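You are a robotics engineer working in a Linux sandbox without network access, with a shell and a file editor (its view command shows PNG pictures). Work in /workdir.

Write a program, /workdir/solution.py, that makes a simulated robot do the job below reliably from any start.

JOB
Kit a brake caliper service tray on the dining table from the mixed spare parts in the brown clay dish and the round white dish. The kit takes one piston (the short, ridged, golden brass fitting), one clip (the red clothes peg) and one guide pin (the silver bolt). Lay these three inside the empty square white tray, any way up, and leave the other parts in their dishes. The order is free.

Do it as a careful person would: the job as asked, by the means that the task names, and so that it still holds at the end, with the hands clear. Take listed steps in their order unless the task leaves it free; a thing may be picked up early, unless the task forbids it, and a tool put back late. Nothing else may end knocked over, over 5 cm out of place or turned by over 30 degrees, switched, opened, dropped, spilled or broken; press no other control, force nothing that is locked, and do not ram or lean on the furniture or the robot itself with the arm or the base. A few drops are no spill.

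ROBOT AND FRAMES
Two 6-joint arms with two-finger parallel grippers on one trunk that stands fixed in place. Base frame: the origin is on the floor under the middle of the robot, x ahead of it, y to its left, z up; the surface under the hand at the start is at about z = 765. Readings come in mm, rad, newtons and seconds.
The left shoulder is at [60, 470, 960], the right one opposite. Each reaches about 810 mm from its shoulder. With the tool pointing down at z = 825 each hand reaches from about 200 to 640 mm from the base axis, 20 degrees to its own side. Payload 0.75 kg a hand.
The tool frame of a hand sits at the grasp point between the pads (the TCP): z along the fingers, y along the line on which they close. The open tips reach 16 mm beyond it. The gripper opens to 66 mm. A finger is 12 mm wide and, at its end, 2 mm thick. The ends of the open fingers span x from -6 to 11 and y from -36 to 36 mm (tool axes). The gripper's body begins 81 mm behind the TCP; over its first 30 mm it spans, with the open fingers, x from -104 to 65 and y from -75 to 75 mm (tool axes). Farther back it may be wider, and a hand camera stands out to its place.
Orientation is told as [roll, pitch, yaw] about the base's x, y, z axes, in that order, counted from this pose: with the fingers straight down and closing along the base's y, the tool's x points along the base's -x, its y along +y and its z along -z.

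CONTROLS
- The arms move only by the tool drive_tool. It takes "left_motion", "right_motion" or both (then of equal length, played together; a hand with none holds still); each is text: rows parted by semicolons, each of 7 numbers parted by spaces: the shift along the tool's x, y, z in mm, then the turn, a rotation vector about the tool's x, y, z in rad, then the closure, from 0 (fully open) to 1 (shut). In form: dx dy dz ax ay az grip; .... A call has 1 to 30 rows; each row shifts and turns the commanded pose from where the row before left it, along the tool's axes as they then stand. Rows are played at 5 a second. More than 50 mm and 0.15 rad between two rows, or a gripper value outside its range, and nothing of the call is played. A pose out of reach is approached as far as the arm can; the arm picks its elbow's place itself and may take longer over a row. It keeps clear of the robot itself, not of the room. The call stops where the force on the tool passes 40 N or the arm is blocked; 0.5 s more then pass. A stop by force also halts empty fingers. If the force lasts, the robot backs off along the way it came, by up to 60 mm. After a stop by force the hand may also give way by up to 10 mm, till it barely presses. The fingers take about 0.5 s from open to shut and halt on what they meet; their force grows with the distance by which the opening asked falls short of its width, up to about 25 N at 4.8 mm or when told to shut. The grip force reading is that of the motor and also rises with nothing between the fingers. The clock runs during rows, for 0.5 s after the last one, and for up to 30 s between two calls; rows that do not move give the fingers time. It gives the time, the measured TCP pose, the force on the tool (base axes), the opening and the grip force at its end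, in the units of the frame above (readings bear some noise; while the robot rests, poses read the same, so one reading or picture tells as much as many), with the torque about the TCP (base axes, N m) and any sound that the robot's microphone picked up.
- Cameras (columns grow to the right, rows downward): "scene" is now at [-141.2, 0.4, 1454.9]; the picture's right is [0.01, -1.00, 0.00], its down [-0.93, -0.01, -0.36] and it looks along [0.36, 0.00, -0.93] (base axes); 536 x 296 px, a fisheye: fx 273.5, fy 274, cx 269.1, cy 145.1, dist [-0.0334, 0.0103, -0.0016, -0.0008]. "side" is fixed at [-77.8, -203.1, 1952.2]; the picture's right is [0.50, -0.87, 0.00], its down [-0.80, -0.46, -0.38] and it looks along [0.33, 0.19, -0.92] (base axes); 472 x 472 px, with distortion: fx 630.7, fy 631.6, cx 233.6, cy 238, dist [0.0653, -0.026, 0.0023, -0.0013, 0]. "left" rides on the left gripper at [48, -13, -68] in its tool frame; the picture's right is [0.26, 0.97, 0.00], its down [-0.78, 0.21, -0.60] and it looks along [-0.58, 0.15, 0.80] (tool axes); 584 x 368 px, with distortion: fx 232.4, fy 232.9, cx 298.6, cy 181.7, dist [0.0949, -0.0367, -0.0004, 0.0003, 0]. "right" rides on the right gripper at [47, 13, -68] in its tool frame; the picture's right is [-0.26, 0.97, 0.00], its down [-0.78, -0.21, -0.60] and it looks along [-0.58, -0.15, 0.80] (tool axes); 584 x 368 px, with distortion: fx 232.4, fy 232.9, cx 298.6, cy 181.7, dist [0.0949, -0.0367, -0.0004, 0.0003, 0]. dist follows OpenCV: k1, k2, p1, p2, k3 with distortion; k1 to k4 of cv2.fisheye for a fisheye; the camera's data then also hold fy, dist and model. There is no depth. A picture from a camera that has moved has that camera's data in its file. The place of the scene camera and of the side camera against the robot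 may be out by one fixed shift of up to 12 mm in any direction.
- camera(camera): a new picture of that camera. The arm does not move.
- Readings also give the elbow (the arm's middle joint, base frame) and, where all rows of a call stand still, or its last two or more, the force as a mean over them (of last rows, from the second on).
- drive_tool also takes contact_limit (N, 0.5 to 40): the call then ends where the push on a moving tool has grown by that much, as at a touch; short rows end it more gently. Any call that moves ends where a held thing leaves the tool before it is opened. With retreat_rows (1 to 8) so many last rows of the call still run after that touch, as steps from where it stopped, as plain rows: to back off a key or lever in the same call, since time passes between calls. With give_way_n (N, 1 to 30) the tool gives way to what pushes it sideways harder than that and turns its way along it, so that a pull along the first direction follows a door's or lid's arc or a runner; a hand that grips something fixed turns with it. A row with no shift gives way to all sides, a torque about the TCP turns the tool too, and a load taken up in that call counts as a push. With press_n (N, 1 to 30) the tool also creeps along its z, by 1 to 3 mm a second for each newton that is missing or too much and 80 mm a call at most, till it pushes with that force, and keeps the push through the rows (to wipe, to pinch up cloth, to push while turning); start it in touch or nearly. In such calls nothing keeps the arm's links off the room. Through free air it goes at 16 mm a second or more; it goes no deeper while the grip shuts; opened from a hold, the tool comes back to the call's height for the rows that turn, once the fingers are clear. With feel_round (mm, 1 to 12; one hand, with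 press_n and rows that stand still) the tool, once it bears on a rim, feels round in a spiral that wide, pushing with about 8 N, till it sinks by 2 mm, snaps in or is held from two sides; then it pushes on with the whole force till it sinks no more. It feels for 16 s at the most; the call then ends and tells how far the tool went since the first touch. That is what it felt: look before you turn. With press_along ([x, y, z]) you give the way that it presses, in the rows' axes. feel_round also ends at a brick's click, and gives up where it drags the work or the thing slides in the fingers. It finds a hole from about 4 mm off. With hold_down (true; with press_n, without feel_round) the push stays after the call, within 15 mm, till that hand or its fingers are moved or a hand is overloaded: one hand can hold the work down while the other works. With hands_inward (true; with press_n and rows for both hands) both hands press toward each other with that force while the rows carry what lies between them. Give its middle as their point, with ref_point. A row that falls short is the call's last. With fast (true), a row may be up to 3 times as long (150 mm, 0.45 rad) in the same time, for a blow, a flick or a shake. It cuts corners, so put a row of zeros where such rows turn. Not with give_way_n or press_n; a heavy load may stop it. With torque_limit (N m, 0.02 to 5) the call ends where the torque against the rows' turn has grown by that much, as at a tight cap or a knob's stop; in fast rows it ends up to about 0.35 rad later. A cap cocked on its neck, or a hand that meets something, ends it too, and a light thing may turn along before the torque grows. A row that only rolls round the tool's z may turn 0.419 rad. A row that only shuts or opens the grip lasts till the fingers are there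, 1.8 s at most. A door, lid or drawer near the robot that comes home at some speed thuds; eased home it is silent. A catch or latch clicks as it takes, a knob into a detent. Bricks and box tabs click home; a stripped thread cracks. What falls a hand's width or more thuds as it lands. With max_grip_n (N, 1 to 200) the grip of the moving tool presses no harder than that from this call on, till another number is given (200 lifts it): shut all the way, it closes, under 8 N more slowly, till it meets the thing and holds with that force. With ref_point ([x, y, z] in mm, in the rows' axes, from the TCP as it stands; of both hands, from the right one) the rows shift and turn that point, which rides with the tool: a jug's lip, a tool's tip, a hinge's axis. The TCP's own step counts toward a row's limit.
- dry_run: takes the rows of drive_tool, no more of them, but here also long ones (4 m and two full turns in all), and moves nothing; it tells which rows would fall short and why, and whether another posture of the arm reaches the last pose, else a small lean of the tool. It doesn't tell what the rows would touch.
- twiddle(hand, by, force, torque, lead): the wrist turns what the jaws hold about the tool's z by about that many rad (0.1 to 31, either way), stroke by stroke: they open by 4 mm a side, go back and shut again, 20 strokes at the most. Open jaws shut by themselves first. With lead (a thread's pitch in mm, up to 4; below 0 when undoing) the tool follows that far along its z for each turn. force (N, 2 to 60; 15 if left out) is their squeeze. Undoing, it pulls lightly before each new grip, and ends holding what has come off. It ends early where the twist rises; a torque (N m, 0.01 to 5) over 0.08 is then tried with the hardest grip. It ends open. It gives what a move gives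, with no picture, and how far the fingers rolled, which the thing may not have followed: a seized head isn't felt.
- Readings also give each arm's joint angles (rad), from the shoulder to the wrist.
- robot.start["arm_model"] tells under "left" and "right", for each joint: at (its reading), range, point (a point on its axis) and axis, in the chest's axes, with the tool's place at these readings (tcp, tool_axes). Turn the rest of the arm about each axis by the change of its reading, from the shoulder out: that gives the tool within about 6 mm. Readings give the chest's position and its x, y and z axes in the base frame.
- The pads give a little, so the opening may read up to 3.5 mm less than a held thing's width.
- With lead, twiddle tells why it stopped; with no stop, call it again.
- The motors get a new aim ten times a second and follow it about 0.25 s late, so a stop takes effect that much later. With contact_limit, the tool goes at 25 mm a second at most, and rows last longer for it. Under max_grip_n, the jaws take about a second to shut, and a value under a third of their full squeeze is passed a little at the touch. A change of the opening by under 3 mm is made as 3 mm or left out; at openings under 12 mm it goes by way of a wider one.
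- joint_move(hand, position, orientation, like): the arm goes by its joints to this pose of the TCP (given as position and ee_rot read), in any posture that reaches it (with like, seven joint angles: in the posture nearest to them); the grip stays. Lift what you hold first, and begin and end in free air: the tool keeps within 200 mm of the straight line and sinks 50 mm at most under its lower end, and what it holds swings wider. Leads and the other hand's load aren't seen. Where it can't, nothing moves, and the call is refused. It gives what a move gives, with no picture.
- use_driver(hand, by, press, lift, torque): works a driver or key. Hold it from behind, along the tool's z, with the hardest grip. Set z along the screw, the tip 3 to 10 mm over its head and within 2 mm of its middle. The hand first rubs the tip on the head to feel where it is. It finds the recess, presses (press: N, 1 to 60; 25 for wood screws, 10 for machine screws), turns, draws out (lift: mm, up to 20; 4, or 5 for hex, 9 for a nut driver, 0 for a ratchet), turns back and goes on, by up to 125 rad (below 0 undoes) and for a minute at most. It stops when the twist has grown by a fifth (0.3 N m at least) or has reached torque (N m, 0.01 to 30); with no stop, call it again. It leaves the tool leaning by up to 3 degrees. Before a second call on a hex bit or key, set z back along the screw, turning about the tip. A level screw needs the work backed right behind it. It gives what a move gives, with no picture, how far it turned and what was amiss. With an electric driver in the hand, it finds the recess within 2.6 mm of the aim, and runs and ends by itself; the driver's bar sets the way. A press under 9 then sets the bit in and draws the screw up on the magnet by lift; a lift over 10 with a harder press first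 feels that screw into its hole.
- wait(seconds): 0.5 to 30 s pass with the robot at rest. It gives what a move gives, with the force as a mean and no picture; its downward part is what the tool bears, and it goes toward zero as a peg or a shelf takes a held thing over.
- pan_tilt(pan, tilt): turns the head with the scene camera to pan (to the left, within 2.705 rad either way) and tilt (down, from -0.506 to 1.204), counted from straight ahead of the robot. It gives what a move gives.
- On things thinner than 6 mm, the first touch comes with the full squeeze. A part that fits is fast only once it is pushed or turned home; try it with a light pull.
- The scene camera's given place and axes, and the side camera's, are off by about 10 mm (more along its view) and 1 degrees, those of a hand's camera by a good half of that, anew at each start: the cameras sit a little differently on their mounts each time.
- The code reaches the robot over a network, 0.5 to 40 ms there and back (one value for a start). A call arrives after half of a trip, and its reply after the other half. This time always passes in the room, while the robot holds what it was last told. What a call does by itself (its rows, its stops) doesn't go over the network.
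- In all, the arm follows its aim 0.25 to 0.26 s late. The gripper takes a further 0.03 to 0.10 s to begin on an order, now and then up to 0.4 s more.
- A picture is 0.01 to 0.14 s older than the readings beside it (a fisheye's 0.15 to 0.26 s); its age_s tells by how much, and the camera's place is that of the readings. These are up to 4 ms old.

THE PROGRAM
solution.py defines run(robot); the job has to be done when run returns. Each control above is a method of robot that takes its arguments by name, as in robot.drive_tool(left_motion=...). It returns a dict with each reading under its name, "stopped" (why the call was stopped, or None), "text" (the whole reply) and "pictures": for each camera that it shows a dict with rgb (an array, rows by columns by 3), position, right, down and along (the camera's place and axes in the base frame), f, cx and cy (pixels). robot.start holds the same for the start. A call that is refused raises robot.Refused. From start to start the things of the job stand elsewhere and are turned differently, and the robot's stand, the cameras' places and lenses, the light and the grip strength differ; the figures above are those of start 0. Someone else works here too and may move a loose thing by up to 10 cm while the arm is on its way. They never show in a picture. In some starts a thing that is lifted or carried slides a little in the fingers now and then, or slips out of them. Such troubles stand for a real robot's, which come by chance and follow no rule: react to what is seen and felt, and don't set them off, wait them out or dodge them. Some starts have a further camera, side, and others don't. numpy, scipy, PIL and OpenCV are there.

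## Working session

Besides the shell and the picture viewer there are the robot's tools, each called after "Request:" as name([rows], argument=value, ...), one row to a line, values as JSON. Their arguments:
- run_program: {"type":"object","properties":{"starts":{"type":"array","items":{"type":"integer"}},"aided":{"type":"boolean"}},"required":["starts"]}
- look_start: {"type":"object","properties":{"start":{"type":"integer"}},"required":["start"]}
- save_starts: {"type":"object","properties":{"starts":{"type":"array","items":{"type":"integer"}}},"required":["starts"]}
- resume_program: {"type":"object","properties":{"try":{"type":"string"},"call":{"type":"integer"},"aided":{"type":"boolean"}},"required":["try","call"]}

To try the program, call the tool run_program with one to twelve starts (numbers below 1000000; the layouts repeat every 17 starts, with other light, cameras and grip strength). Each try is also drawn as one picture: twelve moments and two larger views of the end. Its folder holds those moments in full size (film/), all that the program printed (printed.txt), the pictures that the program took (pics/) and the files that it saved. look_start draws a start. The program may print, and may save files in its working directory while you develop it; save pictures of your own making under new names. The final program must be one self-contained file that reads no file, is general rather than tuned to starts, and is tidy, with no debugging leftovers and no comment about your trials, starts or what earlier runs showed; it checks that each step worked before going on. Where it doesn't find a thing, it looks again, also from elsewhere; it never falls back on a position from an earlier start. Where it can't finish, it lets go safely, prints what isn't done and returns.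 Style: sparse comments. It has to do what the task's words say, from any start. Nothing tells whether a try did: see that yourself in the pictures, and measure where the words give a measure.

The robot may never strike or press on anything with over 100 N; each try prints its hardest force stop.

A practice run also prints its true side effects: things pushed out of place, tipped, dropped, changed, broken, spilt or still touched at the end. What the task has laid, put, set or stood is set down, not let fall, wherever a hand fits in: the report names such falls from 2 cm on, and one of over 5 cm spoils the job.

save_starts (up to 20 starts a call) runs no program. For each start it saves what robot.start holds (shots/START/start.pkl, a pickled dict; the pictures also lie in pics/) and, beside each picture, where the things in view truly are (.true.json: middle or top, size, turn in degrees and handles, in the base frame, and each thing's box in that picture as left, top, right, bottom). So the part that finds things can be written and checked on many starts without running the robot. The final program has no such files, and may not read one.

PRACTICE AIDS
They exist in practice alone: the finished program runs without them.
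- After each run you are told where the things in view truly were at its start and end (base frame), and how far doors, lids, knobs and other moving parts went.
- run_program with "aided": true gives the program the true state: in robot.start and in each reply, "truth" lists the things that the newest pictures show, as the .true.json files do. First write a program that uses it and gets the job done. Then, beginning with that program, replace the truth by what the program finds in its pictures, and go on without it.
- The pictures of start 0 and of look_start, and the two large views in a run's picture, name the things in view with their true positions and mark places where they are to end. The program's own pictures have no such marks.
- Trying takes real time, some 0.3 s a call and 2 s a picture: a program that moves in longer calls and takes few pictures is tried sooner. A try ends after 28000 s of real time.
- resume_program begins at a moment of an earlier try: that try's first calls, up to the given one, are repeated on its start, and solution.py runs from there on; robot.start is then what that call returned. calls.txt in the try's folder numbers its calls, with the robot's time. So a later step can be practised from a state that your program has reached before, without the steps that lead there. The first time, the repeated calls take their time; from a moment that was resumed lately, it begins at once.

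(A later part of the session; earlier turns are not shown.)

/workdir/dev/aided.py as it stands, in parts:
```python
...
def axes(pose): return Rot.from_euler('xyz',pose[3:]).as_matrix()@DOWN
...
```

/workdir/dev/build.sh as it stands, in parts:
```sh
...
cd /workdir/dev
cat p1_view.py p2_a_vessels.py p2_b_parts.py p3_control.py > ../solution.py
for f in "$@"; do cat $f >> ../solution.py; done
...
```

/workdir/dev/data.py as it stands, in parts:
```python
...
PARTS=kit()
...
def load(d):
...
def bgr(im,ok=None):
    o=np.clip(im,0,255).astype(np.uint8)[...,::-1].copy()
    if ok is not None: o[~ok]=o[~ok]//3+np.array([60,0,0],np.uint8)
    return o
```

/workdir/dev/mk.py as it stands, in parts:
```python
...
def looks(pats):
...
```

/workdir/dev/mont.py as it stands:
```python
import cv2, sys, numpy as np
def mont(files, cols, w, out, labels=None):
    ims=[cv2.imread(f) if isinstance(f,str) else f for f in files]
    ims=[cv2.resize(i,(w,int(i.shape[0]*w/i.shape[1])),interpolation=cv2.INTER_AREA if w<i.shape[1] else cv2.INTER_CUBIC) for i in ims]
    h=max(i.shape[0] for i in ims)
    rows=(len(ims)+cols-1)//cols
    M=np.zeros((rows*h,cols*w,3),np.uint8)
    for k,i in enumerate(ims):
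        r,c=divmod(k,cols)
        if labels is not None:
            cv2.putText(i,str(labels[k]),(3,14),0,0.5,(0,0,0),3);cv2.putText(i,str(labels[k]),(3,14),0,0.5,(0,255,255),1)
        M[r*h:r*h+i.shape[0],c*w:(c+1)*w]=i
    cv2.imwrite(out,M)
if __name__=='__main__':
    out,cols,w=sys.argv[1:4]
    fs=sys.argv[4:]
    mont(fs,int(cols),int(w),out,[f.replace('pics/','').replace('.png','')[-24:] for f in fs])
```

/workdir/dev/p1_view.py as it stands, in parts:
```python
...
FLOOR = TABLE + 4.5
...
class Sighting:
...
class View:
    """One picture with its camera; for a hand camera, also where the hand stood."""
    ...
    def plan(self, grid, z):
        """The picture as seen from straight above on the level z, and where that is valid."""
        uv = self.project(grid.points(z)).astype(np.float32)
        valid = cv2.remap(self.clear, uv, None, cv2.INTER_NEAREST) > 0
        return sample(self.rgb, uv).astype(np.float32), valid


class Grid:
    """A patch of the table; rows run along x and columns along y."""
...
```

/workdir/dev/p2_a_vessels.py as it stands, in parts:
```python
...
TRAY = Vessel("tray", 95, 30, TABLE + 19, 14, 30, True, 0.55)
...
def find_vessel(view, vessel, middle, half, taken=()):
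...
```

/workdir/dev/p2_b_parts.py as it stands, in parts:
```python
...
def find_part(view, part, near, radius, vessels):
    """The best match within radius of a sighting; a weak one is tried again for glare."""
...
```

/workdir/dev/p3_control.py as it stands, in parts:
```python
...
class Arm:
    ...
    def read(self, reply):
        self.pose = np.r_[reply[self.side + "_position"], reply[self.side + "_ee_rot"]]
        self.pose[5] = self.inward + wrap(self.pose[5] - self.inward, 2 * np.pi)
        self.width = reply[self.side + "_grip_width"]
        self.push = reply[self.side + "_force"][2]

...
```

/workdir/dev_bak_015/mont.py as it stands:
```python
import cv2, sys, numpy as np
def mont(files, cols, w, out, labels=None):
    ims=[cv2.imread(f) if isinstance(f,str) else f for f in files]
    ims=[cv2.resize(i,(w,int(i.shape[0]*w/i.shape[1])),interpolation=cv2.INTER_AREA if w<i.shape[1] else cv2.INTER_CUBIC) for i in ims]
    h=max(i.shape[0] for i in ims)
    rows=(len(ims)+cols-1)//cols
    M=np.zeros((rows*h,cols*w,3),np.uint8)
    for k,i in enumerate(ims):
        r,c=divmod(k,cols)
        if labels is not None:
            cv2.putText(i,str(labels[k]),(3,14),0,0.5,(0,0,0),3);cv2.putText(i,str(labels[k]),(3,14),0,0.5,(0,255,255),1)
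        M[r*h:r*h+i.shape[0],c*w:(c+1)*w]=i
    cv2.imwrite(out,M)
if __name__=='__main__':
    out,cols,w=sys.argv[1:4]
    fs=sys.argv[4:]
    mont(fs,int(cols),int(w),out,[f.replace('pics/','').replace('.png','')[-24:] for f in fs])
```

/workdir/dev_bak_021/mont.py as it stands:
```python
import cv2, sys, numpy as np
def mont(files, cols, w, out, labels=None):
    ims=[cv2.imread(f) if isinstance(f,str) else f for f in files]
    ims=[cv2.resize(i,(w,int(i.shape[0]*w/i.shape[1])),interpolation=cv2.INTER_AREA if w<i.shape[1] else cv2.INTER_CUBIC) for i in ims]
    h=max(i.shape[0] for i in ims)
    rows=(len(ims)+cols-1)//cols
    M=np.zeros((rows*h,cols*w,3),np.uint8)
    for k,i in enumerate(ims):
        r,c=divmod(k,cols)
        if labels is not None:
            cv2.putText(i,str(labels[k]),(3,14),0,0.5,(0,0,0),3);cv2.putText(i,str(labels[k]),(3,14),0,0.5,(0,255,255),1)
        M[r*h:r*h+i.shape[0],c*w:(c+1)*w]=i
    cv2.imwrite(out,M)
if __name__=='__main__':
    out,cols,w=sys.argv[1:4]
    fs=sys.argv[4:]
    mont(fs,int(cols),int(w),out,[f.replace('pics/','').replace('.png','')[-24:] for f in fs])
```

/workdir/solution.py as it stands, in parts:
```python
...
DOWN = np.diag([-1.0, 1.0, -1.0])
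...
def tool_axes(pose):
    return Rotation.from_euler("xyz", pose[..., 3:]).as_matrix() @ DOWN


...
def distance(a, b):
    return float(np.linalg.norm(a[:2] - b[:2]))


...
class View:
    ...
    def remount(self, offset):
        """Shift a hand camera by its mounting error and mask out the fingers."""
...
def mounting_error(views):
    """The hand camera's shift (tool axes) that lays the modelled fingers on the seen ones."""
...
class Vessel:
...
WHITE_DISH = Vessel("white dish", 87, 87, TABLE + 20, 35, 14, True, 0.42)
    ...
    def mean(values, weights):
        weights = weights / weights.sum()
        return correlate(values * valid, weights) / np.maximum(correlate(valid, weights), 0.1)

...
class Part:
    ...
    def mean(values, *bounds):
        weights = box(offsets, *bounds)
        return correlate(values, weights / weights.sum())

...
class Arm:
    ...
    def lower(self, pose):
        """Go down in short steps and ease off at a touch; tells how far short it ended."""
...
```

Request:
run_program(starts=[408,409,410,411,412,413,414,415,416,418,422,424])

```text
start 408: the program ran to its end; ended at 197 s after 128 calls; force stops 0; side effects: none; picture: runs/022_start408/film.png
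truly, at the start (base frame, mm): hose coupling middle [385.0, 180.0, 782.0], turned -90.0 degrees; enamel tray middle [362.0, -14.0, 777.0], turned -7.0 degrees; coach bolt middle [405.0, -220.0, 777.0], turned -90.0 degrees; clay casserole dish middle [410.0, 180.0, 787.0], turned -90.0 degrees; hex nut middle [373.0, -260.0, 774.0], turned -90.0 degrees; battery cell middle [440.0, 180.0, 778.0], turned -90.0 degrees; clothes peg jaw middle [340.0, -225.0, 781.0], turned to -0.0 degrees (shut 0.0, open 11.0); saucer dish middle [370.0, -220.0, 777.0], turned -90.0 degrees; basil plant middle [592.0, -173.0, 943.0], turned -82.0 degrees; plant saucer middle [595.0, -175.0, 774.0], turned -82.0 degrees
truly, at the end (base frame, mm): hose coupling middle [405.0, -2.0, 781.0], turned -98.0 degrees; enamel tray middle [362.0, -14.0, 777.0], turned -7.0 degrees; clothes peg middle [319.0, -28.0, 774.0], turned -98.0 degrees; coach bolt middle [358.0, -21.0, 778.0], turned -99.0 degrees; hex nut middle [374.0, -260.0, 774.0], turned -90.0 degrees; saucer dish middle [371.0, -220.0, 777.0], turned -90.0 degrees; clay casserole dish middle [409.0, 180.0, 787.0], turned -91.0 degrees; battery cell middle [439.0, 180.0, 778.0], turned -91.0 degrees; basil plant middle [592.0, -173.0, 943.0], turned -82.0 degrees
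truly, parts that move: clothes peg jaw turns from 0 (shut) to 11 (open) degrees: -0 at the start, -0 to -0 on the way, -0 at the end
The piston, the clip and the guide pin lie in the tray.

start 409: the program ran to its end; ended at 210 s after 142 calls; force stops 0; side effects: none; picture: runs/022_start409/film.png
truly, at the start (base frame, mm): hose coupling middle [547.0, 250.0, 782.0], turned -90.0 degrees; enamel tray middle [530.0, 62.0, 776.0], turned 92.0 degrees; clothes peg middle [502.0, -150.0, 773.0], turned -90.0 degrees; coach bolt middle [567.0, -150.0, 777.0], turned -90.0 degrees; clothes peg jaw middle [502.0, -155.0, 781.0], turned to -0.0 degrees (shut 0.0, open 11.0); saucer dish middle [532.0, -150.0, 777.0], turned -90.0 degrees; hex nut middle [535.0, -190.0, 774.0], turned -90.0 degrees; clay casserole dish middle [572.0, 250.0, 787.0], turned -90.0 degrees; battery cell middle [602.0, 250.0, 778.0], turned -90.0 degrees
truly, at the end (base frame, mm): hose coupling middle [573.0, 77.0, 781.0], turned -87.0 degrees; enamel tray middle [530.0, 62.0, 776.0], turned 92.0 degrees; clothes peg middle [485.0, 57.0, 773.0], turned -92.0 degrees; coach bolt middle [526.0, 57.0, 777.0], turned -91.0 degrees; clay casserole dish middle [573.0, 249.0, 787.0], turned -90.0 degrees; hex nut middle [536.0, -189.0, 774.0], turned -90.0 degrees; battery cell middle [603.0, 249.0, 778.0], turned -90.0 degrees
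truly, parts that move: clothes peg jaw turns from 0 (shut) to 11 (open) degrees: -0 at the start, -0 to -0 on the way, -0 at the end
The piston, the clip and the guide pin lie in the tray.

start 410: the program ran to its end; ended at 198 s after 131 calls; force stops 0; side effects: none; picture: runs/022_start410/film.png
truly, at the start (base frame, mm): hose coupling middle [385.0, 286.0, 782.0], turned -90.0 degrees; enamel tray middle [363.0, 90.0, 776.0], turned -174.0 degrees; clothes peg middle [340.0, -114.0, 773.0], turned -90.0 degrees; coach bolt middle [405.0, -114.0, 777.0], turned -90.0 degrees; clothes peg jaw middle [340.0, -119.0, 781.0], turned to -0.0 degrees (shut 0.0, open 11.0); hex nut middle [373.0, -154.0, 774.0], turned -90.0 degrees; saucer dish middle [370.0, -114.0, 777.0], turned -90.0 degrees; basil plant middle [592.0, -66.0, 943.0], turned -82.0 degrees; clay casserole dish middle [410.0, 286.0, 787.0], turned -90.0 degrees; battery cell middle [440.0, 286.0, 778.0], turned -90.0 degrees; plant saucer middle [595.0, -68.0, 774.0], turned -82.0 degrees
truly, at the end (base frame, mm): hose coupling middle [408.0, 103.0, 781.0], turned -83.0 degrees; enamel tray middle [364.0, 91.0, 776.0], turned -174.0 degrees; clothes peg middle [337.0, 94.0, 773.0], turned -82.0 degrees; coach bolt middle [366.0, 97.0, 777.0], turned -81.0 degrees; clay casserole dish middle [409.0, 286.0, 787.0], turned -90.0 degrees; battery cell middle [440.0, 286.0, 778.0], turned -90.0 degrees; hex nut middle [372.0, -155.0, 774.0], turned -89.0 degrees; saucer dish middle [369.0, -115.0, 777.0], turned -89.0 degrees; clothes peg jaw middle [338.0, 89.0, 781.0], turned to -0.0 degrees (shut 0.0, open 11.0)
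truly, parts that move: clothes peg jaw turns from 0 (shut) to 11 (open) degrees: -0 at the start, -0 to -0 on the way, -0 at the end
The piston, the clip and the guide pin lie in the tray.

start 411: the program ran to its end; ended at 204 s after 138 calls; force stops 0; side effects: none; picture: runs/022_start411/film.png
truly, at the start (base frame, mm): hose coupling middle [434.0, 250.0, 782.0], turned -90.0 degrees; enamel tray middle [419.0, 50.0, 776.0], turned -90.0 degrees; clothes peg middle [389.0, -150.0, 773.0], turned -90.0 degrees; coach bolt middle [454.0, -150.0, 777.0], turned -90.0 degrees; clothes peg jaw middle [389.0, -155.0, 781.0], turned to -0.0 degrees (shut 0.0, open 11.0); saucer dish middle [419.0, -150.0, 777.0], turned -90.0 degrees; hex nut middle [422.0, -190.0, 774.0], turned -90.0 degrees; clay casserole dish middle [459.0, 250.0, 787.0], turned -90.0 degrees; battery cell middle [489.0, 250.0, 778.0], turned -90.0 degrees; basil plant middle [641.0, -103.0, 943.0], turned -82.0 degrees; plant saucer middle [644.0, -105.0, 774.0], turned -82.0 degrees
truly, at the end (base frame, mm): hose coupling middle [458.0, 61.0, 781.0], turned -88.0 degrees; enamel tray middle [419.0, 49.0, 776.0], turned -90.0 degrees; clothes peg middle [376.0, 53.0, 773.0], turned -91.0 degrees; coach bolt middle [414.0, 58.0, 777.0], turned -92.0 degrees; clay casserole dish middle [459.0, 251.0, 787.0], turned -90.0 degrees; battery cell middle [489.0, 251.0, 778.0], turned -90.0 degrees; hex nut middle [422.0, -191.0, 774.0], turned -89.0 degrees; saucer dish middle [418.0, -151.0, 777.0], turned -89.0 degrees
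truly, parts that move: clothes peg jaw turns from 0 (shut) to 11 (open) degrees: -0 at the start, -0 to -0 on the way, -0 at the end
The piston, the clip and the guide pin lie in the tray.

start 412: the program ran to its end; ended at 184 s after 123 calls; force stops 0; side effects: none; picture: runs/022_start412/film.png
truly, at the start (base frame, mm): hose coupling middle [385.0, 347.0, 782.0], turned -90.0 degrees; enamel tray middle [370.0, 147.0, 776.0], turned -90.0 degrees; clothes peg middle [340.0, -53.0, 773.0], turned -90.0 degrees; coach bolt middle [405.0, -53.0, 777.0], turned -90.0 degrees; clothes peg jaw middle [340.0, -58.0, 781.0], turned to -0.0 degrees (shut 0.0, open 11.0); saucer dish middle [370.0, -53.0, 777.0], turned -90.0 degrees; hex nut middle [373.0, -93.0, 774.0], turned -90.0 degrees; clay casserole dish middle [410.0, 347.0, 787.0], turned -90.0 degrees; battery cell middle [440.0, 347.0, 778.0], turned -90.0 degrees; basil plant middle [592.0, -5.0, 943.0], turned -82.0 degrees; plant saucer middle [595.0, -7.0, 774.0], turned -82.0 degrees
truly, at the end (base frame, mm): hose coupling middle [412.0, 159.0, 781.0], turned -90.0 degrees; enamel tray middle [370.0, 147.0, 776.0], turned -90.0 degrees; clothes peg middle [329.0, 148.0, 773.0], turned -90.0 degrees; coach bolt middle [368.0, 160.0, 777.0], turned -89.0 degrees; clay casserole dish middle [410.0, 348.0, 787.0], turned -90.0 degrees; battery cell middle [440.0, 348.0, 778.0], turned -90.0 degrees; clothes peg jaw middle [329.0, 143.0, 781.0], turned to -0.0 degrees (shut 0.0, open 11.0); hex nut middle [373.0, -94.0, 774.0], turned -90.0 degrees
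truly, parts that move: clothes peg jaw turns from 0 (shut) to 11 (open) degrees: -0 at the start, -0 to -0 on the way, -0 at the end
The piston, the clip and the guide pin lie in the tray.

start 413: the program ran to its end; ended at 178 s after 123 calls; force stops 0; side effects: none; picture: runs/022_start413/film.png
truly, at the start (base frame, mm): hose coupling middle [385.0, 380.0, 782.0], turned -90.0 degrees; enamel tray middle [370.0, 180.0, 776.0], turned -90.0 degrees; clothes peg middle [340.0, -20.0, 773.0], turned -90.0 degrees; coach bolt middle [405.0, -20.0, 777.0], turned -90.0 degrees; clothes peg jaw middle [340.0, -25.0, 781.0], turned to -0.0 degrees (shut 0.0, open 11.0); saucer dish middle [370.0, -20.0, 777.0], turned -90.0 degrees; hex nut middle [373.0, -60.0, 774.0], turned -90.0 degrees; clay casserole dish middle [410.0, 380.0, 787.0], turned -90.0 degrees; battery cell middle [440.0, 380.0, 778.0], turned -90.0 degrees; basil plant middle [592.0, 27.0, 943.0], turned -82.0 degrees; plant saucer middle [595.0, 25.0, 774.0], turned -82.0 degrees
truly, at the end (base frame, mm): hose coupling middle [416.0, 180.0, 781.0], turned -91.0 degrees; enamel tray middle [370.0, 181.0, 776.0], turned -90.0 degrees; clothes peg middle [333.0, 181.0, 773.0], turned -91.0 degrees; coach bolt middle [369.0, 183.0, 777.0], turned -90.0 degrees; clay casserole dish middle [409.0, 380.0, 787.0], turned -90.0 degrees; battery cell middle [439.0, 379.0, 778.0], turned -90.0 degrees; clothes peg jaw middle [333.0, 176.0, 781.0], turned to -0.0 degrees (shut 0.0, open 11.0)
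truly, parts that move: clothes peg jaw turns from 0 (shut) to 11 (open) degrees: -0 at the start, -0 to -0 on the way, -0 at the end
The piston, the clip and the guide pin lie in the tray.

start 414: the program ran to its end; ended at 199 s after 128 calls; force stops 0; side effects: none; picture: runs/022_start414/film.png
truly, at the start (base frame, mm): hose coupling middle [385.0, 283.0, 782.0], turned -90.0 degrees; enamel tray middle [370.0, 83.0, 776.0], turned -90.0 degrees; clothes peg middle [340.0, -117.0, 773.0], turned -90.0 degrees; coach bolt middle [405.0, -117.0, 777.0], turned -90.0 degrees; clay casserole dish middle [410.0, 283.0, 787.0], turned -90.0 degrees; clothes peg jaw middle [340.0, -122.0, 781.0], turned to -0.0 degrees (shut 0.0, open 11.0); saucer dish middle [370.0, -117.0, 777.0], turned -90.0 degrees; battery cell middle [440.0, 283.0, 778.0], turned -90.0 degrees; hex nut middle [373.0, -157.0, 774.0], turned -90.0 degrees; basil plant middle [592.0, -70.0, 943.0], turned -82.0 degrees; plant saucer middle [595.0, -72.0, 774.0], turned -82.0 degrees
truly, at the end (base frame, mm): hose coupling middle [412.0, 91.0, 781.0], turned -88.0 degrees; enamel tray middle [370.0, 83.0, 776.0], turned -90.0 degrees; clothes peg middle [325.0, 58.0, 773.0], turned -88.0 degrees; coach bolt middle [367.0, 60.0, 777.0], turned -88.0 degrees; clay casserole dish middle [410.0, 283.0, 787.0], turned -90.0 degrees; battery cell middle [440.0, 283.0, 778.0], turned -90.0 degrees; hex nut middle [373.0, -158.0, 774.0], turned -89.0 degrees; saucer dish middle [370.0, -118.0, 777.0], turned -89.0 degrees
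truly, parts that move: clothes peg jaw turns from 0 (shut) to 11 (open) degrees: -0 at the start, -0 to -0 on the way, -0 at the end
The piston, the clip and the guide pin lie in the tray.

start 415: the program ran to its end; ended at 197 s after 127 calls; force stops 0; side effects: none; picture: runs/022_start415/film.png
truly, at the start (base frame, mm): hose coupling middle [385.0, 127.0, 782.0], turned -90.0 degrees; enamel tray middle [370.0, -73.0, 776.0], turned -90.0 degrees; clothes peg middle [340.0, -273.0, 773.0], turned -90.0 degrees; coach bolt middle [405.0, -273.0, 777.0], turned -90.0 degrees; clothes peg jaw middle [340.0, -278.0, 781.0], turned to -0.0 degrees (shut 0.0, open 11.0); clay casserole dish middle [410.0, 127.0, 787.0], turned -90.0 degrees; saucer dish middle [370.0, -273.0, 777.0], turned -90.0 degrees; hex nut middle [373.0, -313.0, 774.0], turned -90.0 degrees; battery cell middle [440.0, 127.0, 778.0], turned -90.0 degrees; basil plant middle [592.0, -226.0, 943.0], turned -82.0 degrees; plant saucer middle [595.0, -228.0, 774.0], turned -82.0 degrees
truly, at the end (base frame, mm): hose coupling middle [414.0, -51.0, 781.0], turned -88.0 degrees; enamel tray middle [370.0, -73.0, 776.0], turned -90.0 degrees; clothes peg middle [333.0, -81.0, 773.0], turned -89.0 degrees; coach bolt middle [369.0, -84.0, 777.0], turned -89.0 degrees; hex nut middle [373.0, -313.0, 774.0], turned -90.0 degrees; saucer dish middle [370.0, -273.0, 777.0], turned -90.0 degrees; basil plant middle [592.0, -226.0, 943.0], turned -82.0 degrees; clay casserole dish middle [410.0, 127.0, 787.0], turned -90.0 degrees; battery cell middle [440.0, 127.0, 778.0], turned -90.0 degrees; clothes peg jaw middle [333.0, -86.0, 781.0], turned to -0.0 degrees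 (shut 0.0, open 11.0); plant saucer middle [595.0, -228.0, 774.0], turned -82.0 degrees
truly, parts that move: clothes peg jaw turns from 0 (shut) to 11 (open) degrees: -0 at the start, -0 to -0 on the way, -0 at the end
The piston, the clip and the guide pin lie in the tray.

start 416: the program ran to its end; ended at 816 s after 345 calls; force stops 0; side effects: none; picture: runs/022_start416/film.png
truly, at the start (base frame, mm): hose coupling middle [385.0, 389.0, 782.0], turned -90.0 degrees; enamel tray middle [370.0, 189.0, 776.0], turned -90.0 degrees; clothes peg middle [340.0, -11.0, 773.0], turned -90.0 degrees; coach bolt middle [405.0, -11.0, 777.0], turned -90.0 degrees; clothes peg jaw middle [340.0, -16.0, 781.0], turned to -0.0 degrees (shut 0.0, open 11.0); saucer dish middle [370.0, -11.0, 777.0], turned -90.0 degrees; hex nut middle [373.0, -51.0, 774.0], turned -90.0 degrees; basil plant middle [592.0, 37.0, 943.0], turned -82.0 degrees; plant saucer middle [595.0, 35.0, 774.0], turned -82.0 degrees; clay casserole dish middle [410.0, 389.0, 787.0], turned -90.0 degrees; battery cell middle [440.0, 389.0, 778.0], turned -90.0 degrees
truly, at the end (base frame, mm): hose coupling middle [410.0, 210.0, 781.0], turned -91.0 degrees; enamel tray middle [369.0, 189.0, 776.0], turned -90.0 degrees; clothes peg middle [330.0, 193.0, 773.0], turned -90.0 degrees; coach bolt middle [363.0, 204.0, 777.0], turned -90.0 degrees; clay casserole dish middle [411.0, 389.0, 787.0], turned -90.0 degrees; battery cell middle [441.0, 389.0, 778.0], turned -90.0 degrees; clothes peg jaw middle [330.0, 188.0, 781.0], turned to -0.0 degrees (shut 0.0, open 11.0)
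truly, parts that move: clothes peg jaw turns from 0 (shut) to 11 (open) degrees: -0 at the start, -0 to -0 on the way, -0 at the end
Not done: the guide pin was not seen in the tray; it was not found

start 418: the program ran to its end; ended at 204 s after 133 calls; force stops 0; side effects: none; picture: runs/022_start418/film.png
truly, at the start (base frame, mm): hose coupling middle [501.0, 250.0, 782.0], turned -90.0 degrees; enamel tray middle [486.0, 50.0, 776.0], turned -90.0 degrees; clothes peg middle [456.0, -150.0, 773.0], turned -90.0 degrees; coach bolt middle [521.0, -150.0, 777.0], turned -90.0 degrees; clothes peg jaw middle [456.0, -155.0, 781.0], turned to -0.0 degrees (shut 0.0, open 11.0); hex nut middle [489.0, -190.0, 774.0], turned -90.0 degrees; saucer dish middle [486.0, -150.0, 777.0], turned -90.0 degrees; clay casserole dish middle [526.0, 250.0, 787.0], turned -90.0 degrees; battery cell middle [556.0, 250.0, 778.0], turned -90.0 degrees; basil plant middle [707.0, -103.0, 943.0], turned -82.0 degrees; plant saucer middle [710.0, -105.0, 774.0], turned -82.0 degrees
truly, at the end (base frame, mm): hose coupling middle [526.0, 60.0, 781.0], turned -91.0 degrees; enamel tray middle [486.0, 50.0, 776.0], turned -90.0 degrees; clothes peg middle [444.0, 50.0, 773.0], turned -92.0 degrees; coach bolt middle [481.0, 46.0, 777.0], turned -94.0 degrees; clay casserole dish middle [527.0, 250.0, 787.0], turned -90.0 degrees; hex nut middle [489.0, -190.0, 774.0], turned -90.0 degrees; battery cell middle [557.0, 250.0, 778.0], turned -90.0 degrees; saucer dish middle [486.0, -150.0, 777.0], turned -90.0 degrees
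truly, parts that move: clothes peg jaw turns from 0 (shut) to 11 (open) degrees: -0 at the start, -0 to -0 on the way, -0 at the end
The piston, the clip and the guide pin lie in the tray.

start 422: the program ran to its end; ended at 179 s after 127 calls; force stops 0; side effects: none; picture: runs/022_start422/film.png
truly, at the start (base frame, mm): hose coupling middle [385.0, 346.0, 782.0], turned -90.0 degrees; enamel tray middle [370.0, 146.0, 776.0], turned -90.0 degrees; clothes peg middle [340.0, -54.0, 773.0], turned -90.0 degrees; coach bolt middle [405.0, -54.0, 777.0], turned -90.0 degrees; clay casserole dish middle [410.0, 346.0, 787.0], turned -90.0 degrees; clothes peg jaw middle [340.0, -59.0, 781.0], turned to -0.0 degrees (shut 0.0, open 11.0); battery cell middle [440.0, 346.0, 778.0], turned -90.0 degrees; saucer dish middle [370.0, -54.0, 777.0], turned -90.0 degrees; hex nut middle [373.0, -94.0, 774.0], turned -90.0 degrees; basil plant middle [592.0, -7.0, 943.0], turned -82.0 degrees; plant saucer middle [595.0, -9.0, 774.0], turned -82.0 degrees; woven tablecloth middle [703.0, 277.0, 717.0], its own corners [[129.0, 974.0, 464.0], [230.0, -577.0, 532.0], [1236.0, -541.0, 530.0], [1203.0, 1015.0, 472.0]], 63% lying open
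truly, at the end (base frame, mm): hose coupling middle [413.0, 159.0, 781.0], turned -89.0 degrees; enamel tray middle [372.0, 143.0, 776.0], turned -89.0 degrees; clothes peg middle [323.0, 145.0, 773.0], turned -88.0 degrees; coach bolt middle [365.0, 149.0, 777.0], turned -90.0 degrees; clay casserole dish middle [409.0, 346.0, 787.0], turned -90.0 degrees; battery cell middle [439.0, 346.0, 778.0], turned -90.0 degrees; clothes peg jaw middle [323.0, 140.0, 781.0], turned to -0.0 degrees (shut 0.0, open 11.0); hex nut middle [373.0, -94.0, 774.0], turned -90.0 degrees
truly, parts that move: clothes peg jaw turns from 0 (shut) to 11 (open) degrees: -0 at the start, -0 to -0 on the way, -0 at the end
The piston, the clip and the guide pin lie in the tray.

start 424: the program ran to its end; ended at 197 s after 135 calls; force stops 0; side effects: none; picture: runs/022_start424/film.png
truly, at the start (base frame, mm): hose coupling middle [483.0, 250.0, 782.0], turned -90.0 degrees; enamel tray middle [468.0, 50.0, 776.0], turned -90.0 degrees; clothes peg middle [438.0, -150.0, 773.0], turned -90.0 degrees; coach bolt middle [503.0, -150.0, 777.0], turned -90.0 degrees; clothes peg jaw middle [438.0, -155.0, 781.0], turned to -0.0 degrees (shut 0.0, open 11.0); clay casserole dish middle [508.0, 250.0, 787.0], turned -90.0 degrees; saucer dish middle [468.0, -150.0, 777.0], turned -90.0 degrees; battery cell middle [538.0, 250.0, 778.0], turned -90.0 degrees; hex nut middle [471.0, -190.0, 774.0], turned -90.0 degrees
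truly, at the end (base frame, mm): hose coupling middle [512.0, 57.0, 781.0], turned -89.0 degrees; enamel tray middle [467.0, 51.0, 776.0], turned -90.0 degrees; clothes peg middle [429.0, 42.0, 773.0], turned -91.0 degrees; coach bolt middle [465.0, 42.0, 777.0], turned -91.0 degrees; clay casserole dish middle [508.0, 250.0, 787.0], turned -90.0 degrees; hex nut middle [471.0, -190.0, 774.0], turned -90.0 degrees; battery cell middle [538.0, 250.0, 778.0], turned -90.0 degrees; saucer dish middle [468.0, -150.0, 777.0], turned -90.0 degrees
truly, parts that move: clothes peg jaw turns from 0 (shut) to 11 (open) degrees: -0 at the start, -0 to -0 on the way, -0 at the end
The piston, the clip and the guide pin lie in the tray.
```

```bash
cd /workdir/runs/022_start416; ls; ls pics | grep -c png; cut -c1-110 calls.txt | sed -n 1,140p | grep -n "camera" | head -60; cat /workdir/dev/at.py
```

```text
calls.txt
film
film.png
pics
printed.txt
solution.py
159
5:5 10.2 s camera
6:6 15.2 s camera
8:8 18.7 s camera
10:10 20.9 s camera
11:11 24.5 s camera
13:13 29.3 s camera
15:15 34.1 s camera
17:17 36.2 s camera
26:26 43.5 s camera
29:29 50.3 s camera
40:40 61.5 s camera
42:42 64.9 s camera
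44:44 66.5 s camera
45:45 69.0 s camera
47:47 75.4 s camera
49:49 80.2 s camera
51:51 85.0 s camera
53:53 87.4 s camera
62:62 94.7 s camera
66:66 102.6 s camera
80:80 116.6 s camera
82:82 120.2 s camera
84:84 121.8 s camera
85:85 124.0 s camera
87:87 133.0 s camera
89:89 136.6 s camera
91:91 138.4 s camera
100:100 145.9 s camera
104:104 153.4 s camera
117:117 166.5 s camera
119:119 169.7 s camera
121:121 171.2 s camera
122:122 173.5 s camera
124:124 183.2 s camera
126:126 189.3 s camera
128:128 194.9 s camera
130:130 201.1 s camera
132:132 207.6 s camera
134:134 212.5 s camera
136:136 216.3 s camera
138:138 222.0 s camera
140:140 226.7 s camera
# usage: at.py part run:call:x,y ...   (call = number in notes.txt)
exec(open('/workdir/dev/data.py').read())
part=[p for p in PARTS if sys.argv[1] in p.name][0]
ims=[];lab=[];C={}
for a in sys.argv[2:]:
    r,i,xy=a.split(':');d=sorted(glob.glob('/workdir/runs/*_start'+r))[-1];xy=np.array(eval(xy),float)
    if d not in C: C[d]=load(d)
    v=[v for v in C[d] if v.i<int(i) and v.cam in('left','right')][-1]
    I,ok=v.plan(Grid(xy,130,1),FLOOR+.6*part.height)
    ims.append(np.hstack([cv2.resize(bgr(v.rgb),(414,261)),bgr(I,ok)[::-1,::-1],bgr(np.dstack([part.looks(I)*255]*3),ok)[::-1,::-1]]));lab.append(a)
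mont(ims,min(2,len(ims)),936,'m.png',lab)
```

View /workdir/runs/022_start416/film.png

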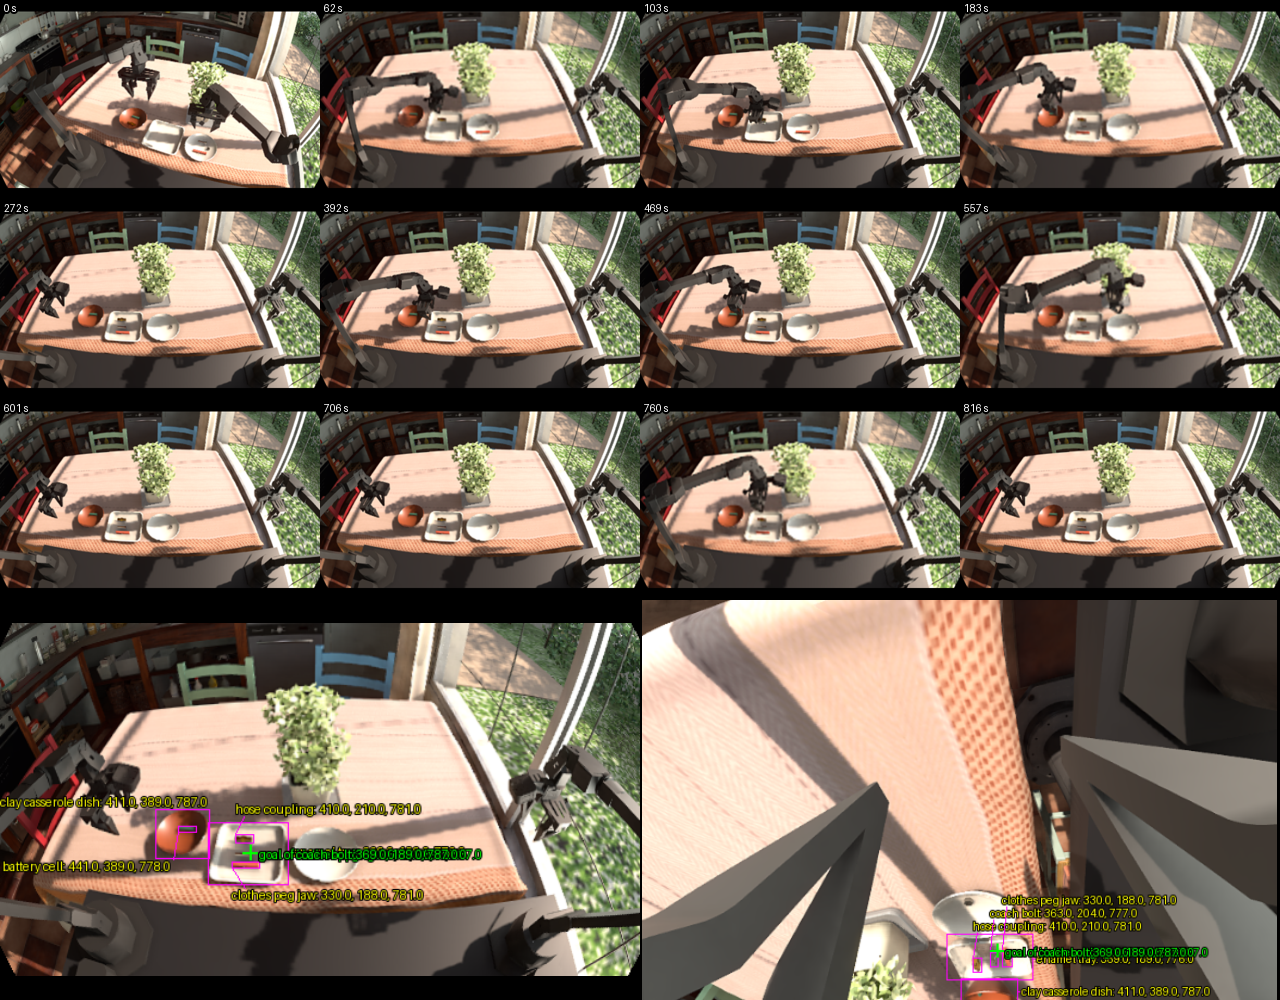

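```bash
cd /workdir/runs/022_start416; ls pics | grep png | sed -n 15,60p | tr '\n' ' '; cat pics/$(ls pics | grep left.json | sed -n 12p); cat /workdir/dev/data.py
```

```text
047_scene.png 049_left.png 051_left.png 052_scene.png 055_left.png 057_left.png 060_left.png 062_left.png 072_scene.png 077_scene.png 093_scene.png 095_left.png 097_left.png 098_scene.png 101_left.png 103_left.png 105_left.png 115_scene.png 119_scene.png 133_scene.png 135_left.png 137_left.png 138_scene.png 141_left.png 143_left.png 146_left.png 148_left.png 151_left.png 153_left.png 155_left.png 158_left.png 160_left.png 163_left.png 165_left.png 167_left.png 170_left.png 171_scene.png 173_left.png 175_left.png 176_scene.png 178_scene.png 179_scene.png 181_left.png 183_left.png 184_scene.png 186_left.png {"position": [396.6, 62.4, 885.8], "right": [0.975, 0.2198, 0.0322], "down": [0.1344, -0.6989, 0.7024], "along": [0.1769, -0.6805, -0.711], "f": 232.4, "cx": 298.6, "cy": 181.7, "fy": 232.9, "dist": [0.0949, -0.0367, -0.0004, 0.0003, 0], "model": "radial", "age_s": 0.028}import pickle,glob,os,sys,re,json
import numpy as np
sys.path.insert(0,'/workdir/dev')
from mont import mont
NS={}
for f in sorted(glob.glob('/workdir/dev/p[12]_*.py')): exec(compile(open(f).read(),f,'exec'),globals())
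np.set_printoptions(suppress=True,linewidth=200,precision=2)
PARTS=kit()
def pose_of(r,h): return np.r_[r[h+'_position'],r[h+'_ee_rot']]
def load(d):
    st,LOG=pickle.load(open(d+'/log.pkl','rb'))
    out=[];s=d.split('/')[-1].replace('_start','_')
    T0={t['name']:t for t in st.get('truth',[])}
    for i,e in [(-1,dict(reply=st,state=st,tag='start',truth=LOG[5]['truth']))]+list(enumerate(LOG)):
        for c,p in e['reply'].get('pictures',{}).items():
            v=View(p,pose_of(e['state'],c),e['state'][c+'_grip_width']) if c in('left','right') else View(p)
            v.cam,v.tag,v.truth,v.run,v.i=c,e['tag'],e['truth'],s,i;v.label=f"{s} {i} {c} {v.tag}"
            out.append(v)
    cf=d+'/mount.pkl'
    if not os.path.exists(cf):
        pickle.dump({h:mounting_error([v for v in out if v.cam==h and v.opening>65][:3]) for h in('left','right')},open(cf,'wb'))
    M=pickle.load(open(cf,'rb'))
    for v in out:
        if v.cam in M: v.remount(M[v.cam])
    return out
def shots():
    out=[]
    for d in sorted(glob.glob('/workdir/shots/*'),key=lambda d:int(d.split('/')[-1])):
        st=pickle.load(open(d+'/start.pkl','rb'));T={}
        for f in glob.glob(d+'/pics/*.true.json'):
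            for t in json.load(open(f))['things']: T[t['name']]=t
        for c,p in st['pictures'].items():
            v=View(p,pose_of(st,c)) if c in('left','right') else View(p)
            if c in('left','right'):
                cf=f'{d}/mount_{c}.npy'
                if not os.path.exists(cf): np.save(cf,mounting_error([v]))
                v.remount(np.load(cf))
            v.cam,v.tag,v.truth,v.run,v.i=c,'shot',T,'s'+d.split('/')[-1],0;v.label=f"{v.run} {c} shot";out.append(v)
    return out
def views(pat,runs='00[35]*'):
    return [v for d in sorted(glob.glob('/workdir/runs/'+runs)) if os.path.exists(d+'/log.pkl') for v in load(d) if re.search(pat,v.label)]
def bgr(im,ok=None):
    o=np.clip(im,0,255).astype(np.uint8)[...,::-1].copy()
    if ok is not None: o[~ok]=o[~ok]//3+np.array([60,0,0],np.uint8)
    return o
```

```bash
cd /workdir/dev; cat > v416.py <<'E'
exec(open('/workdir/dev/data.py').read())
part=PARTS[1]
d='/workdir/runs/022_start416/pics/'
ims=[];lab=[]
for n in sys.argv[1:]:
    p=json.load(open(d+n+'_left.json'));p['rgb']=cv2.imread(d+n+'_left.png')[...,::-1]
    v=View(p)
    t=find_vessel(v,TRAY,np.array([370,189.]),70)
    s=find_part(v,part,t,100,{TRAY:t})
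    s2=find_part(v,part,Sighting(t.xy+[-6,15],0),15,{TRAY:t})
    print(n,t,s,s2.score)
    I,ok=v.plan(Grid(t.xy,130,1),FLOOR+.6*part.height)
    ims.append(np.hstack([cv2.resize(bgr(v.rgb),(414,261)),bgr(I,ok)[::-1,::-1],bgr(np.dstack([part.looks(I)*255]*3),ok)[::-1,::-1]]));lab.append(n)
mont(ims,2,936,'m.png',lab)
E
python v416.py 095 097 135 137 173 175
```

```text
095 Sighting(xy=array([375., 194.]), turn=np.float64(-0.05235987755982989), score=np.float32(0.66271615), floor=770.5) Sighting(xy=array([364.04, 203.19]), turn=np.float64(1.5062863069516004), score=np.float32(0.3287982), floor=770.5) 0.32370308
097 Sighting(xy=array([375. , 206.5]), turn=np.float64(-0.05235987755982989), score=np.float32(1.0222676), floor=770.5) Sighting(xy=array([364.46, 217.88]), turn=np.float64(1.3821603438677101), score=np.float32(0.18361597), floor=770.5) 0.18716595
135 Sighting(xy=array([377.5, 194. ]), turn=np.float64(-0.05235987755982989), score=np.float32(0.6639204), floor=770.5) Sighting(xy=array([367.06, 203.66]), turn=np.float64(1.5548344346920262), score=np.float32(0.3868069), floor=770.5) 0.39626953
137 Sighting(xy=array([375. , 206.5]), turn=np.float64(-0.05235987755982989), score=np.float32(0.9837207), floor=770.5) Sighting(xy=array([366.54, 220.94]), turn=np.float64(1.400872514397829), score=np.float32(0.17187572), floor=770.5) 0.18034491
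173 Sighting(xy=array([375., 194.]), turn=np.float64(-0.05235987755982989), score=np.float32(0.70218265), floor=770.5) Sighting(xy=array([366.82, 205.16]), turn=np.float64(1.5035698382537832), score=np.float32(0.21924323), floor=770.5) 0.21966462
175 Sighting(xy=array([375. , 206.5]), turn=np.float64(-0.05235987755982989), score=np.float32(0.9804022), floor=770.5) Sighting(xy=array([369.2 , 216.99]), turn=np.float64(1.5648962427754713), score=np.float32(0.22034332), floor=770.5) 0.21505646
```

View /workdir/dev/m.png

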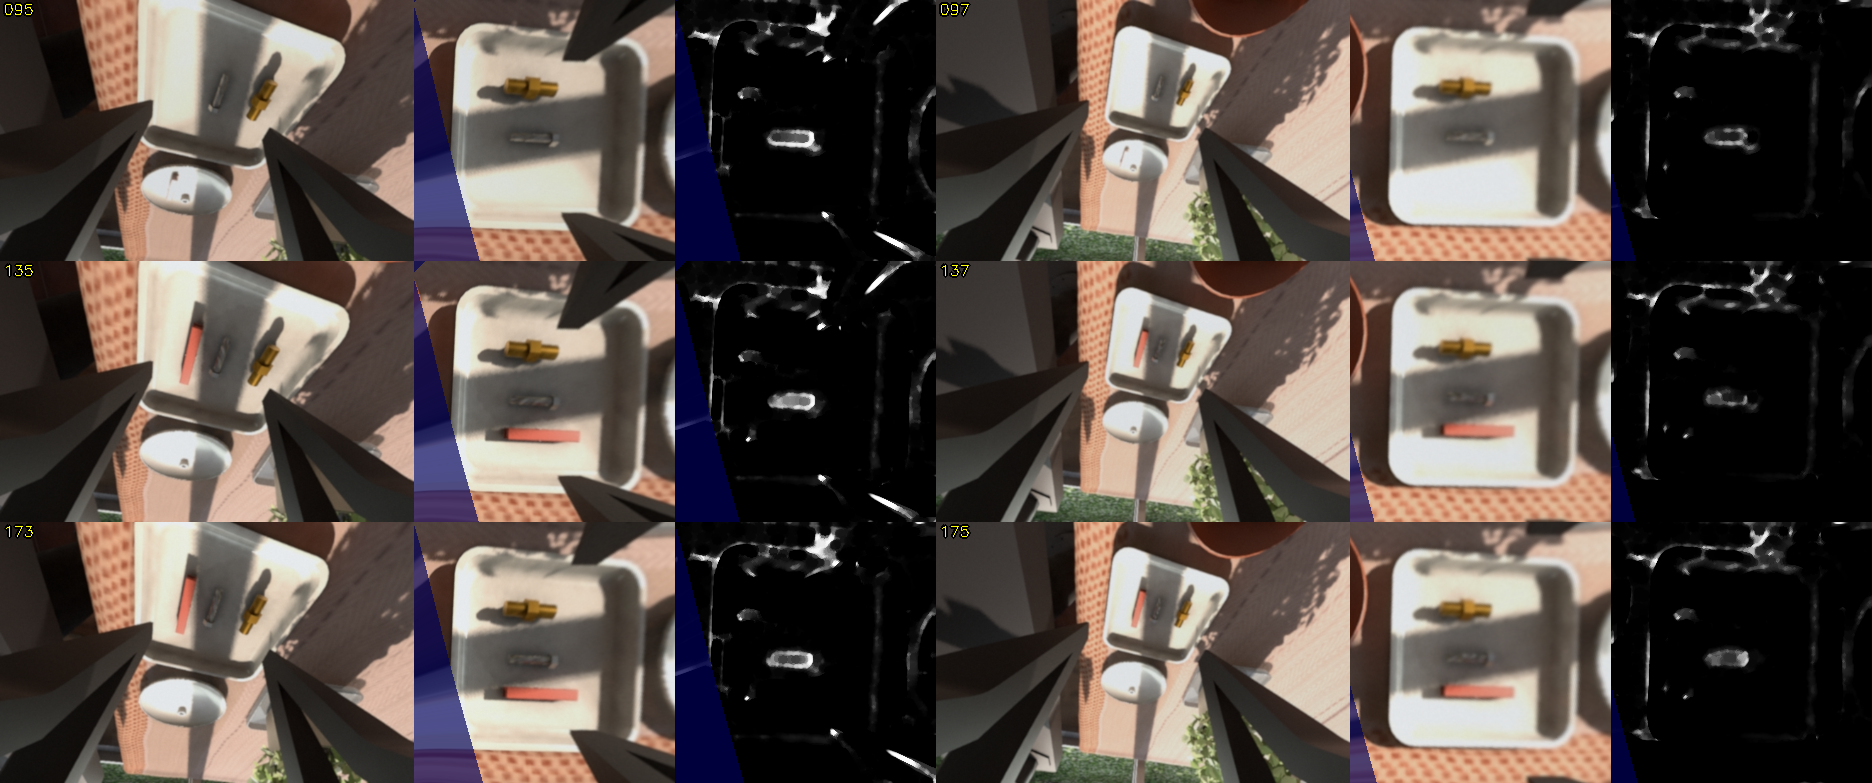

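```bash
cd /workdir/dev; ls -t | head -50 | tr '\n' ' '; echo; cat pinset.py; echo ----; cat pk.py; echo ----; cat px.py; ls -d /workdir/runs/*/log.pkl | wc -l; nproc; free -g | head -2; ls -la *.pkl
```

```text
m.png v416.py p3_control.py mg.py p2_b_parts.py p2_a_vessels.py p1_view.py ft_.py fm.py fault_tail.py debug_tail.py e5.py cb.py e4.py e3.py e2.py e1.py sc2.py px.py sc.py av2.py av.py aps.py o2.txt o1.txt tp5.py data.py old_p2b.txt old_p3.txt m1.png tr.py fb.sh tp4.py tp3.py tv3.py mk.py pk.py ed.py ds.py n.sh ft.py lb.py fs.py tb3.py tb2.py pinset.pkl pinset.py at.py build.sh tb.py 
exec(open('/workdir/dev/data.py').read())
S=[]
for v in views('(left|right) (coach bolt (240|110|40)|clothes peg (240|110|40)|survey tray|final tray|.* after)$','00[35]*'):
    if v.run in('003_1','003_8') and v.cam=='right' and ('40' in v.tag.split() or 'after' in v.tag): continue
    n,ves=('enamel tray',TRAY) if 'tray' in v.tag or 'after' in v.tag else ('saucer dish',WHITE_DISH)
    c=np.array(v.truth[n]['centre'][:2]);s=find_vessel(v,ves,c,30)
    t=np.array(v.truth['coach bolt']['centre'][:2])+s.xy-c
    I,ok=v.plan(Grid(s.xy,140,1),779)
    want=np.linalg.norm(t-s.xy)<80 and ('bolt' in v.tag or 'final' in v.tag)
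    S.append((v.label,I.astype(np.uint8),ok,ves.name,s.turn,t-s.xy,want))
for v in views('^006_101 (48|50|56|93) ','006*'):
    s=find_vessel(v,TRAY,np.array([467,51.]),30);I,ok=v.plan(Grid(s.xy,140,1),779)
    S.append((v.label,I.astype(np.uint8),ok,'tray',s.turn,np.array([500,500]),False))
pickle.dump(S,open('pinset.pkl','wb'));print(len(S))
----
import re,glob,sys,json,numpy as np
N={'piston':'hose coupling','guide pin':'coach bolt','clip':'clothes peg'}
for d in sorted(glob.glob('/workdir/runs/'+sys.argv[1])):
    n=int(d.split('start')[-1]);T={}
    for k in (n%17,n%17+17):
        for f in glob.glob(f'/workdir/shots/{k}/pics/*.true.json'):
            for t in json.load(open(f))['things']: T[t['name']]=t
    o=[]
    for l in open(d+'/notes.txt'):
        m=re.match(r'\d+ approach\( (.*?) <.*-> \(<(-?\d+),(-?\d+) (-?\d+)d s(\S+)',l)
        if m:
            c=T[N[m[1]]]['centre'];o.append(f"{m[1][-4:]} {int(m[2])-c[0]:3.0f},{int(m[3])-c[1]:3.0f} {int(m[4])%180-90:3d}d {m[5]}")
    print(n,n%17,' | '.join(o))
----
exec(open('/workdir/dev/data.py').read())
for r,i,xy in (('014_start11',207,(331,-192)),('014_start11',205,(334,-202)),('010_start50005',65,None),('015_start212',90,None),('015_start212',88,None)):
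    d='/workdir/runs/'+r
    l=[l for l in open(d+'/notes.txt') if l.startswith(f'{i} find_part')][0]
    x,y,t=map(float,re.search(r'-> <(-?\d+),(-?\d+) (-?\d+)d',l).groups())
    v=[v for v in load(d) if v.i<i and v.cam in('left','right')][-1]
    I,ok=v.plan(Grid([x,y],100,1),(780 if xy else 770)+9.6)
    red, green, blue = np.moveaxis(blur(I, 1), 2, 0)
    hue = (green - blue) / np.maximum(red - blue, 1);c=(red - green) / (red + 20);a=above_background(c)
    print(r,i,'white',np.percentile(v.rgb.reshape(-1,3),99.5,axis=0))
    for dx in range(-10,11,4): print('   ',dx,I[100+dx,100].round(),round(hue[100+dx,100],2),round(c[100+dx,100],2),round(a[100+dx,100],2))
101
2
               total        used        free      shared  buff/cache   available
Mem:               3           0           3           0           0           3
-rw-r--r-- 1 agent agent 59731175 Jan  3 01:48 pinset.pkl
-rw-r--r-- 1 agent agent    12310 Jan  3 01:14 res_cl.pkl
-rw-r--r-- 1 agent agent     8894 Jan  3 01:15 res_co.pkl
-rw-r--r-- 1 agent agent    11329 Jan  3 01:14 res_ho.pkl
```

```bash
cd /workdir/dev; cat > pinset2.py <<'E'
exec(open('/workdir/dev/data.py').read())
S=[]
def add(v,label,ves,c,want):
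    s=find_vessel(v,ves,np.array(c,float),40)
    if s.score<.45: return
    I,ok=v.plan(Grid(s.xy,170,1),FLOOR+8.4)
    if ok[130:210,130:210].mean()<.9: return
    white=max(float(np.percentile(v.rgb,99.5)),170)
    S.append((label,cv2.imencode('.png',np.dstack([I.round(),ok*255]).astype(np.uint8))[1],ves.name,s.turn,want,white))
def truth(n):
    T={}
    for k in (n%17,n%17+17):
        for f in glob.glob(f'/workdir/shots/{k}/pics/*.true.json'):
            for t in json.load(open(f))['things']: T[t['name']]=np.array(t['centre'][:2]) if 'centre' in t else None
    return T
def handle(V,n,t0,t1):
    T=truth(n)
    for v in V:
        if v.cam not in('left','right') or v.opening<65 or v.i<0 or v.pose[2]<880: continue
        sign=1 if v.cam=='left' else -1
        A=tool_axes(v.pose);p0=v.pose[:3]+A@[19,-2.4*sign,0];dv=A@[-.42,.15*sign,1];aim=p0+dv*(FLOOR-p0[2])/dv[2]
        if distance(aim,T['enamel tray'])<70: add(v,v.label,TRAY,T['enamel tray'],v.i>t1)
        if distance(aim,T['saucer dish'])<70: add(v,v.label,WHITE_DISH,T['saucer dish'],v.i<t0)
REL={}
for d in sorted(glob.glob('/workdir/runs/0*')):
    if not os.path.exists(d+'/notes.txt') or not os.path.exists(d+'/log.pkl'): continue
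    if 'fault' in open(d+'/solution.py').read().lower(): continue
    N=open(d+'/notes.txt').read()
    a=re.findall(r'(\d+) pick\( guide pin',N);b=re.findall(r'(\d+) lay\( guide pin',N)
    if len(a)!=1 or len(b)!=1: print('skip',d,a,b);continue
    V=load(d);handle(V,int(d.split('start')[-1]),int(a[0]),int(b[0])-2)
    for v in V:
        if v.cam in('left','right'): REL[v.cam]=(tool_axes(v.pose).T@v.axes,(v.given_place-v.pose[:3])@tool_axes(v.pose))
def from_pics(d):
    V=[]
    for f in sorted(glob.glob(d+'/pics/*t.png')):
        i,c=os.path.basename(f)[:-4].split('_')
        p=json.load(open(f[:-3]+'json'));p['rgb']=cv2.imread(f)[...,::-1]
        v=View(p);A=v.axes@np.linalg.inv(REL[c][0]);v.pose=np.r_[v.place-A@REL[c][1],Rotation.from_matrix(A@DOWN).as_euler('xyz')]
        v.cam,v.i=c,int(i);v.label=f"{d.split('/')[-1].replace('_start','_')} {i} {c}";V.append(v)
    M={c:mounting_error([v for v in V if v.cam==c][:3]) for c in set(v.cam for v in V)}
    for v in V: v.remount(M[v.cam])
    return V
V=from_pics('/workdir/runs/022_start416');handle([v for v in V if v.i<230],416,65,90)
pickle.dump(REL,open('rel.pkl','wb'))
pickle.dump(S,open('pinset2.pkl','wb'));print(len(S),sum(s[4] for s in S))
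E
grep -il "inject\|_slip" /workdir/runs/*/solution.py | wc -l; head -5 fault_tail.py; grep -il fault /workdir/runs/*/solution.py | wc -l
```

```text
32


import os as _os
_PLAN=_os.environ.get('X') or PLAN_HERE
_seed=int(abs(_os.getpid()))
94
```

```bash
cd /workdir/dev; sed -i "s/if 'fault' in open(d+'\/solution.py').read().lower(): continue/if '_PLAN' in open(d+'\/solution.py').read(): continue/" pinset2.py; time python pinset2.py; ls -la pinset2.pkl
```

```text
skip /workdir/runs/006_start101 [] []
skip /workdir/runs/008_start110 ['52', '112'] ['130']
skip /workdir/runs/010_start50005 ['51', '111'] ['129']
674 298
-rw-r--r-- 1 agent agent 121742684 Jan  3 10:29 pinset2.pkl
real	8m9.575s
user	8m4.398s
sys	0m4.037s
```

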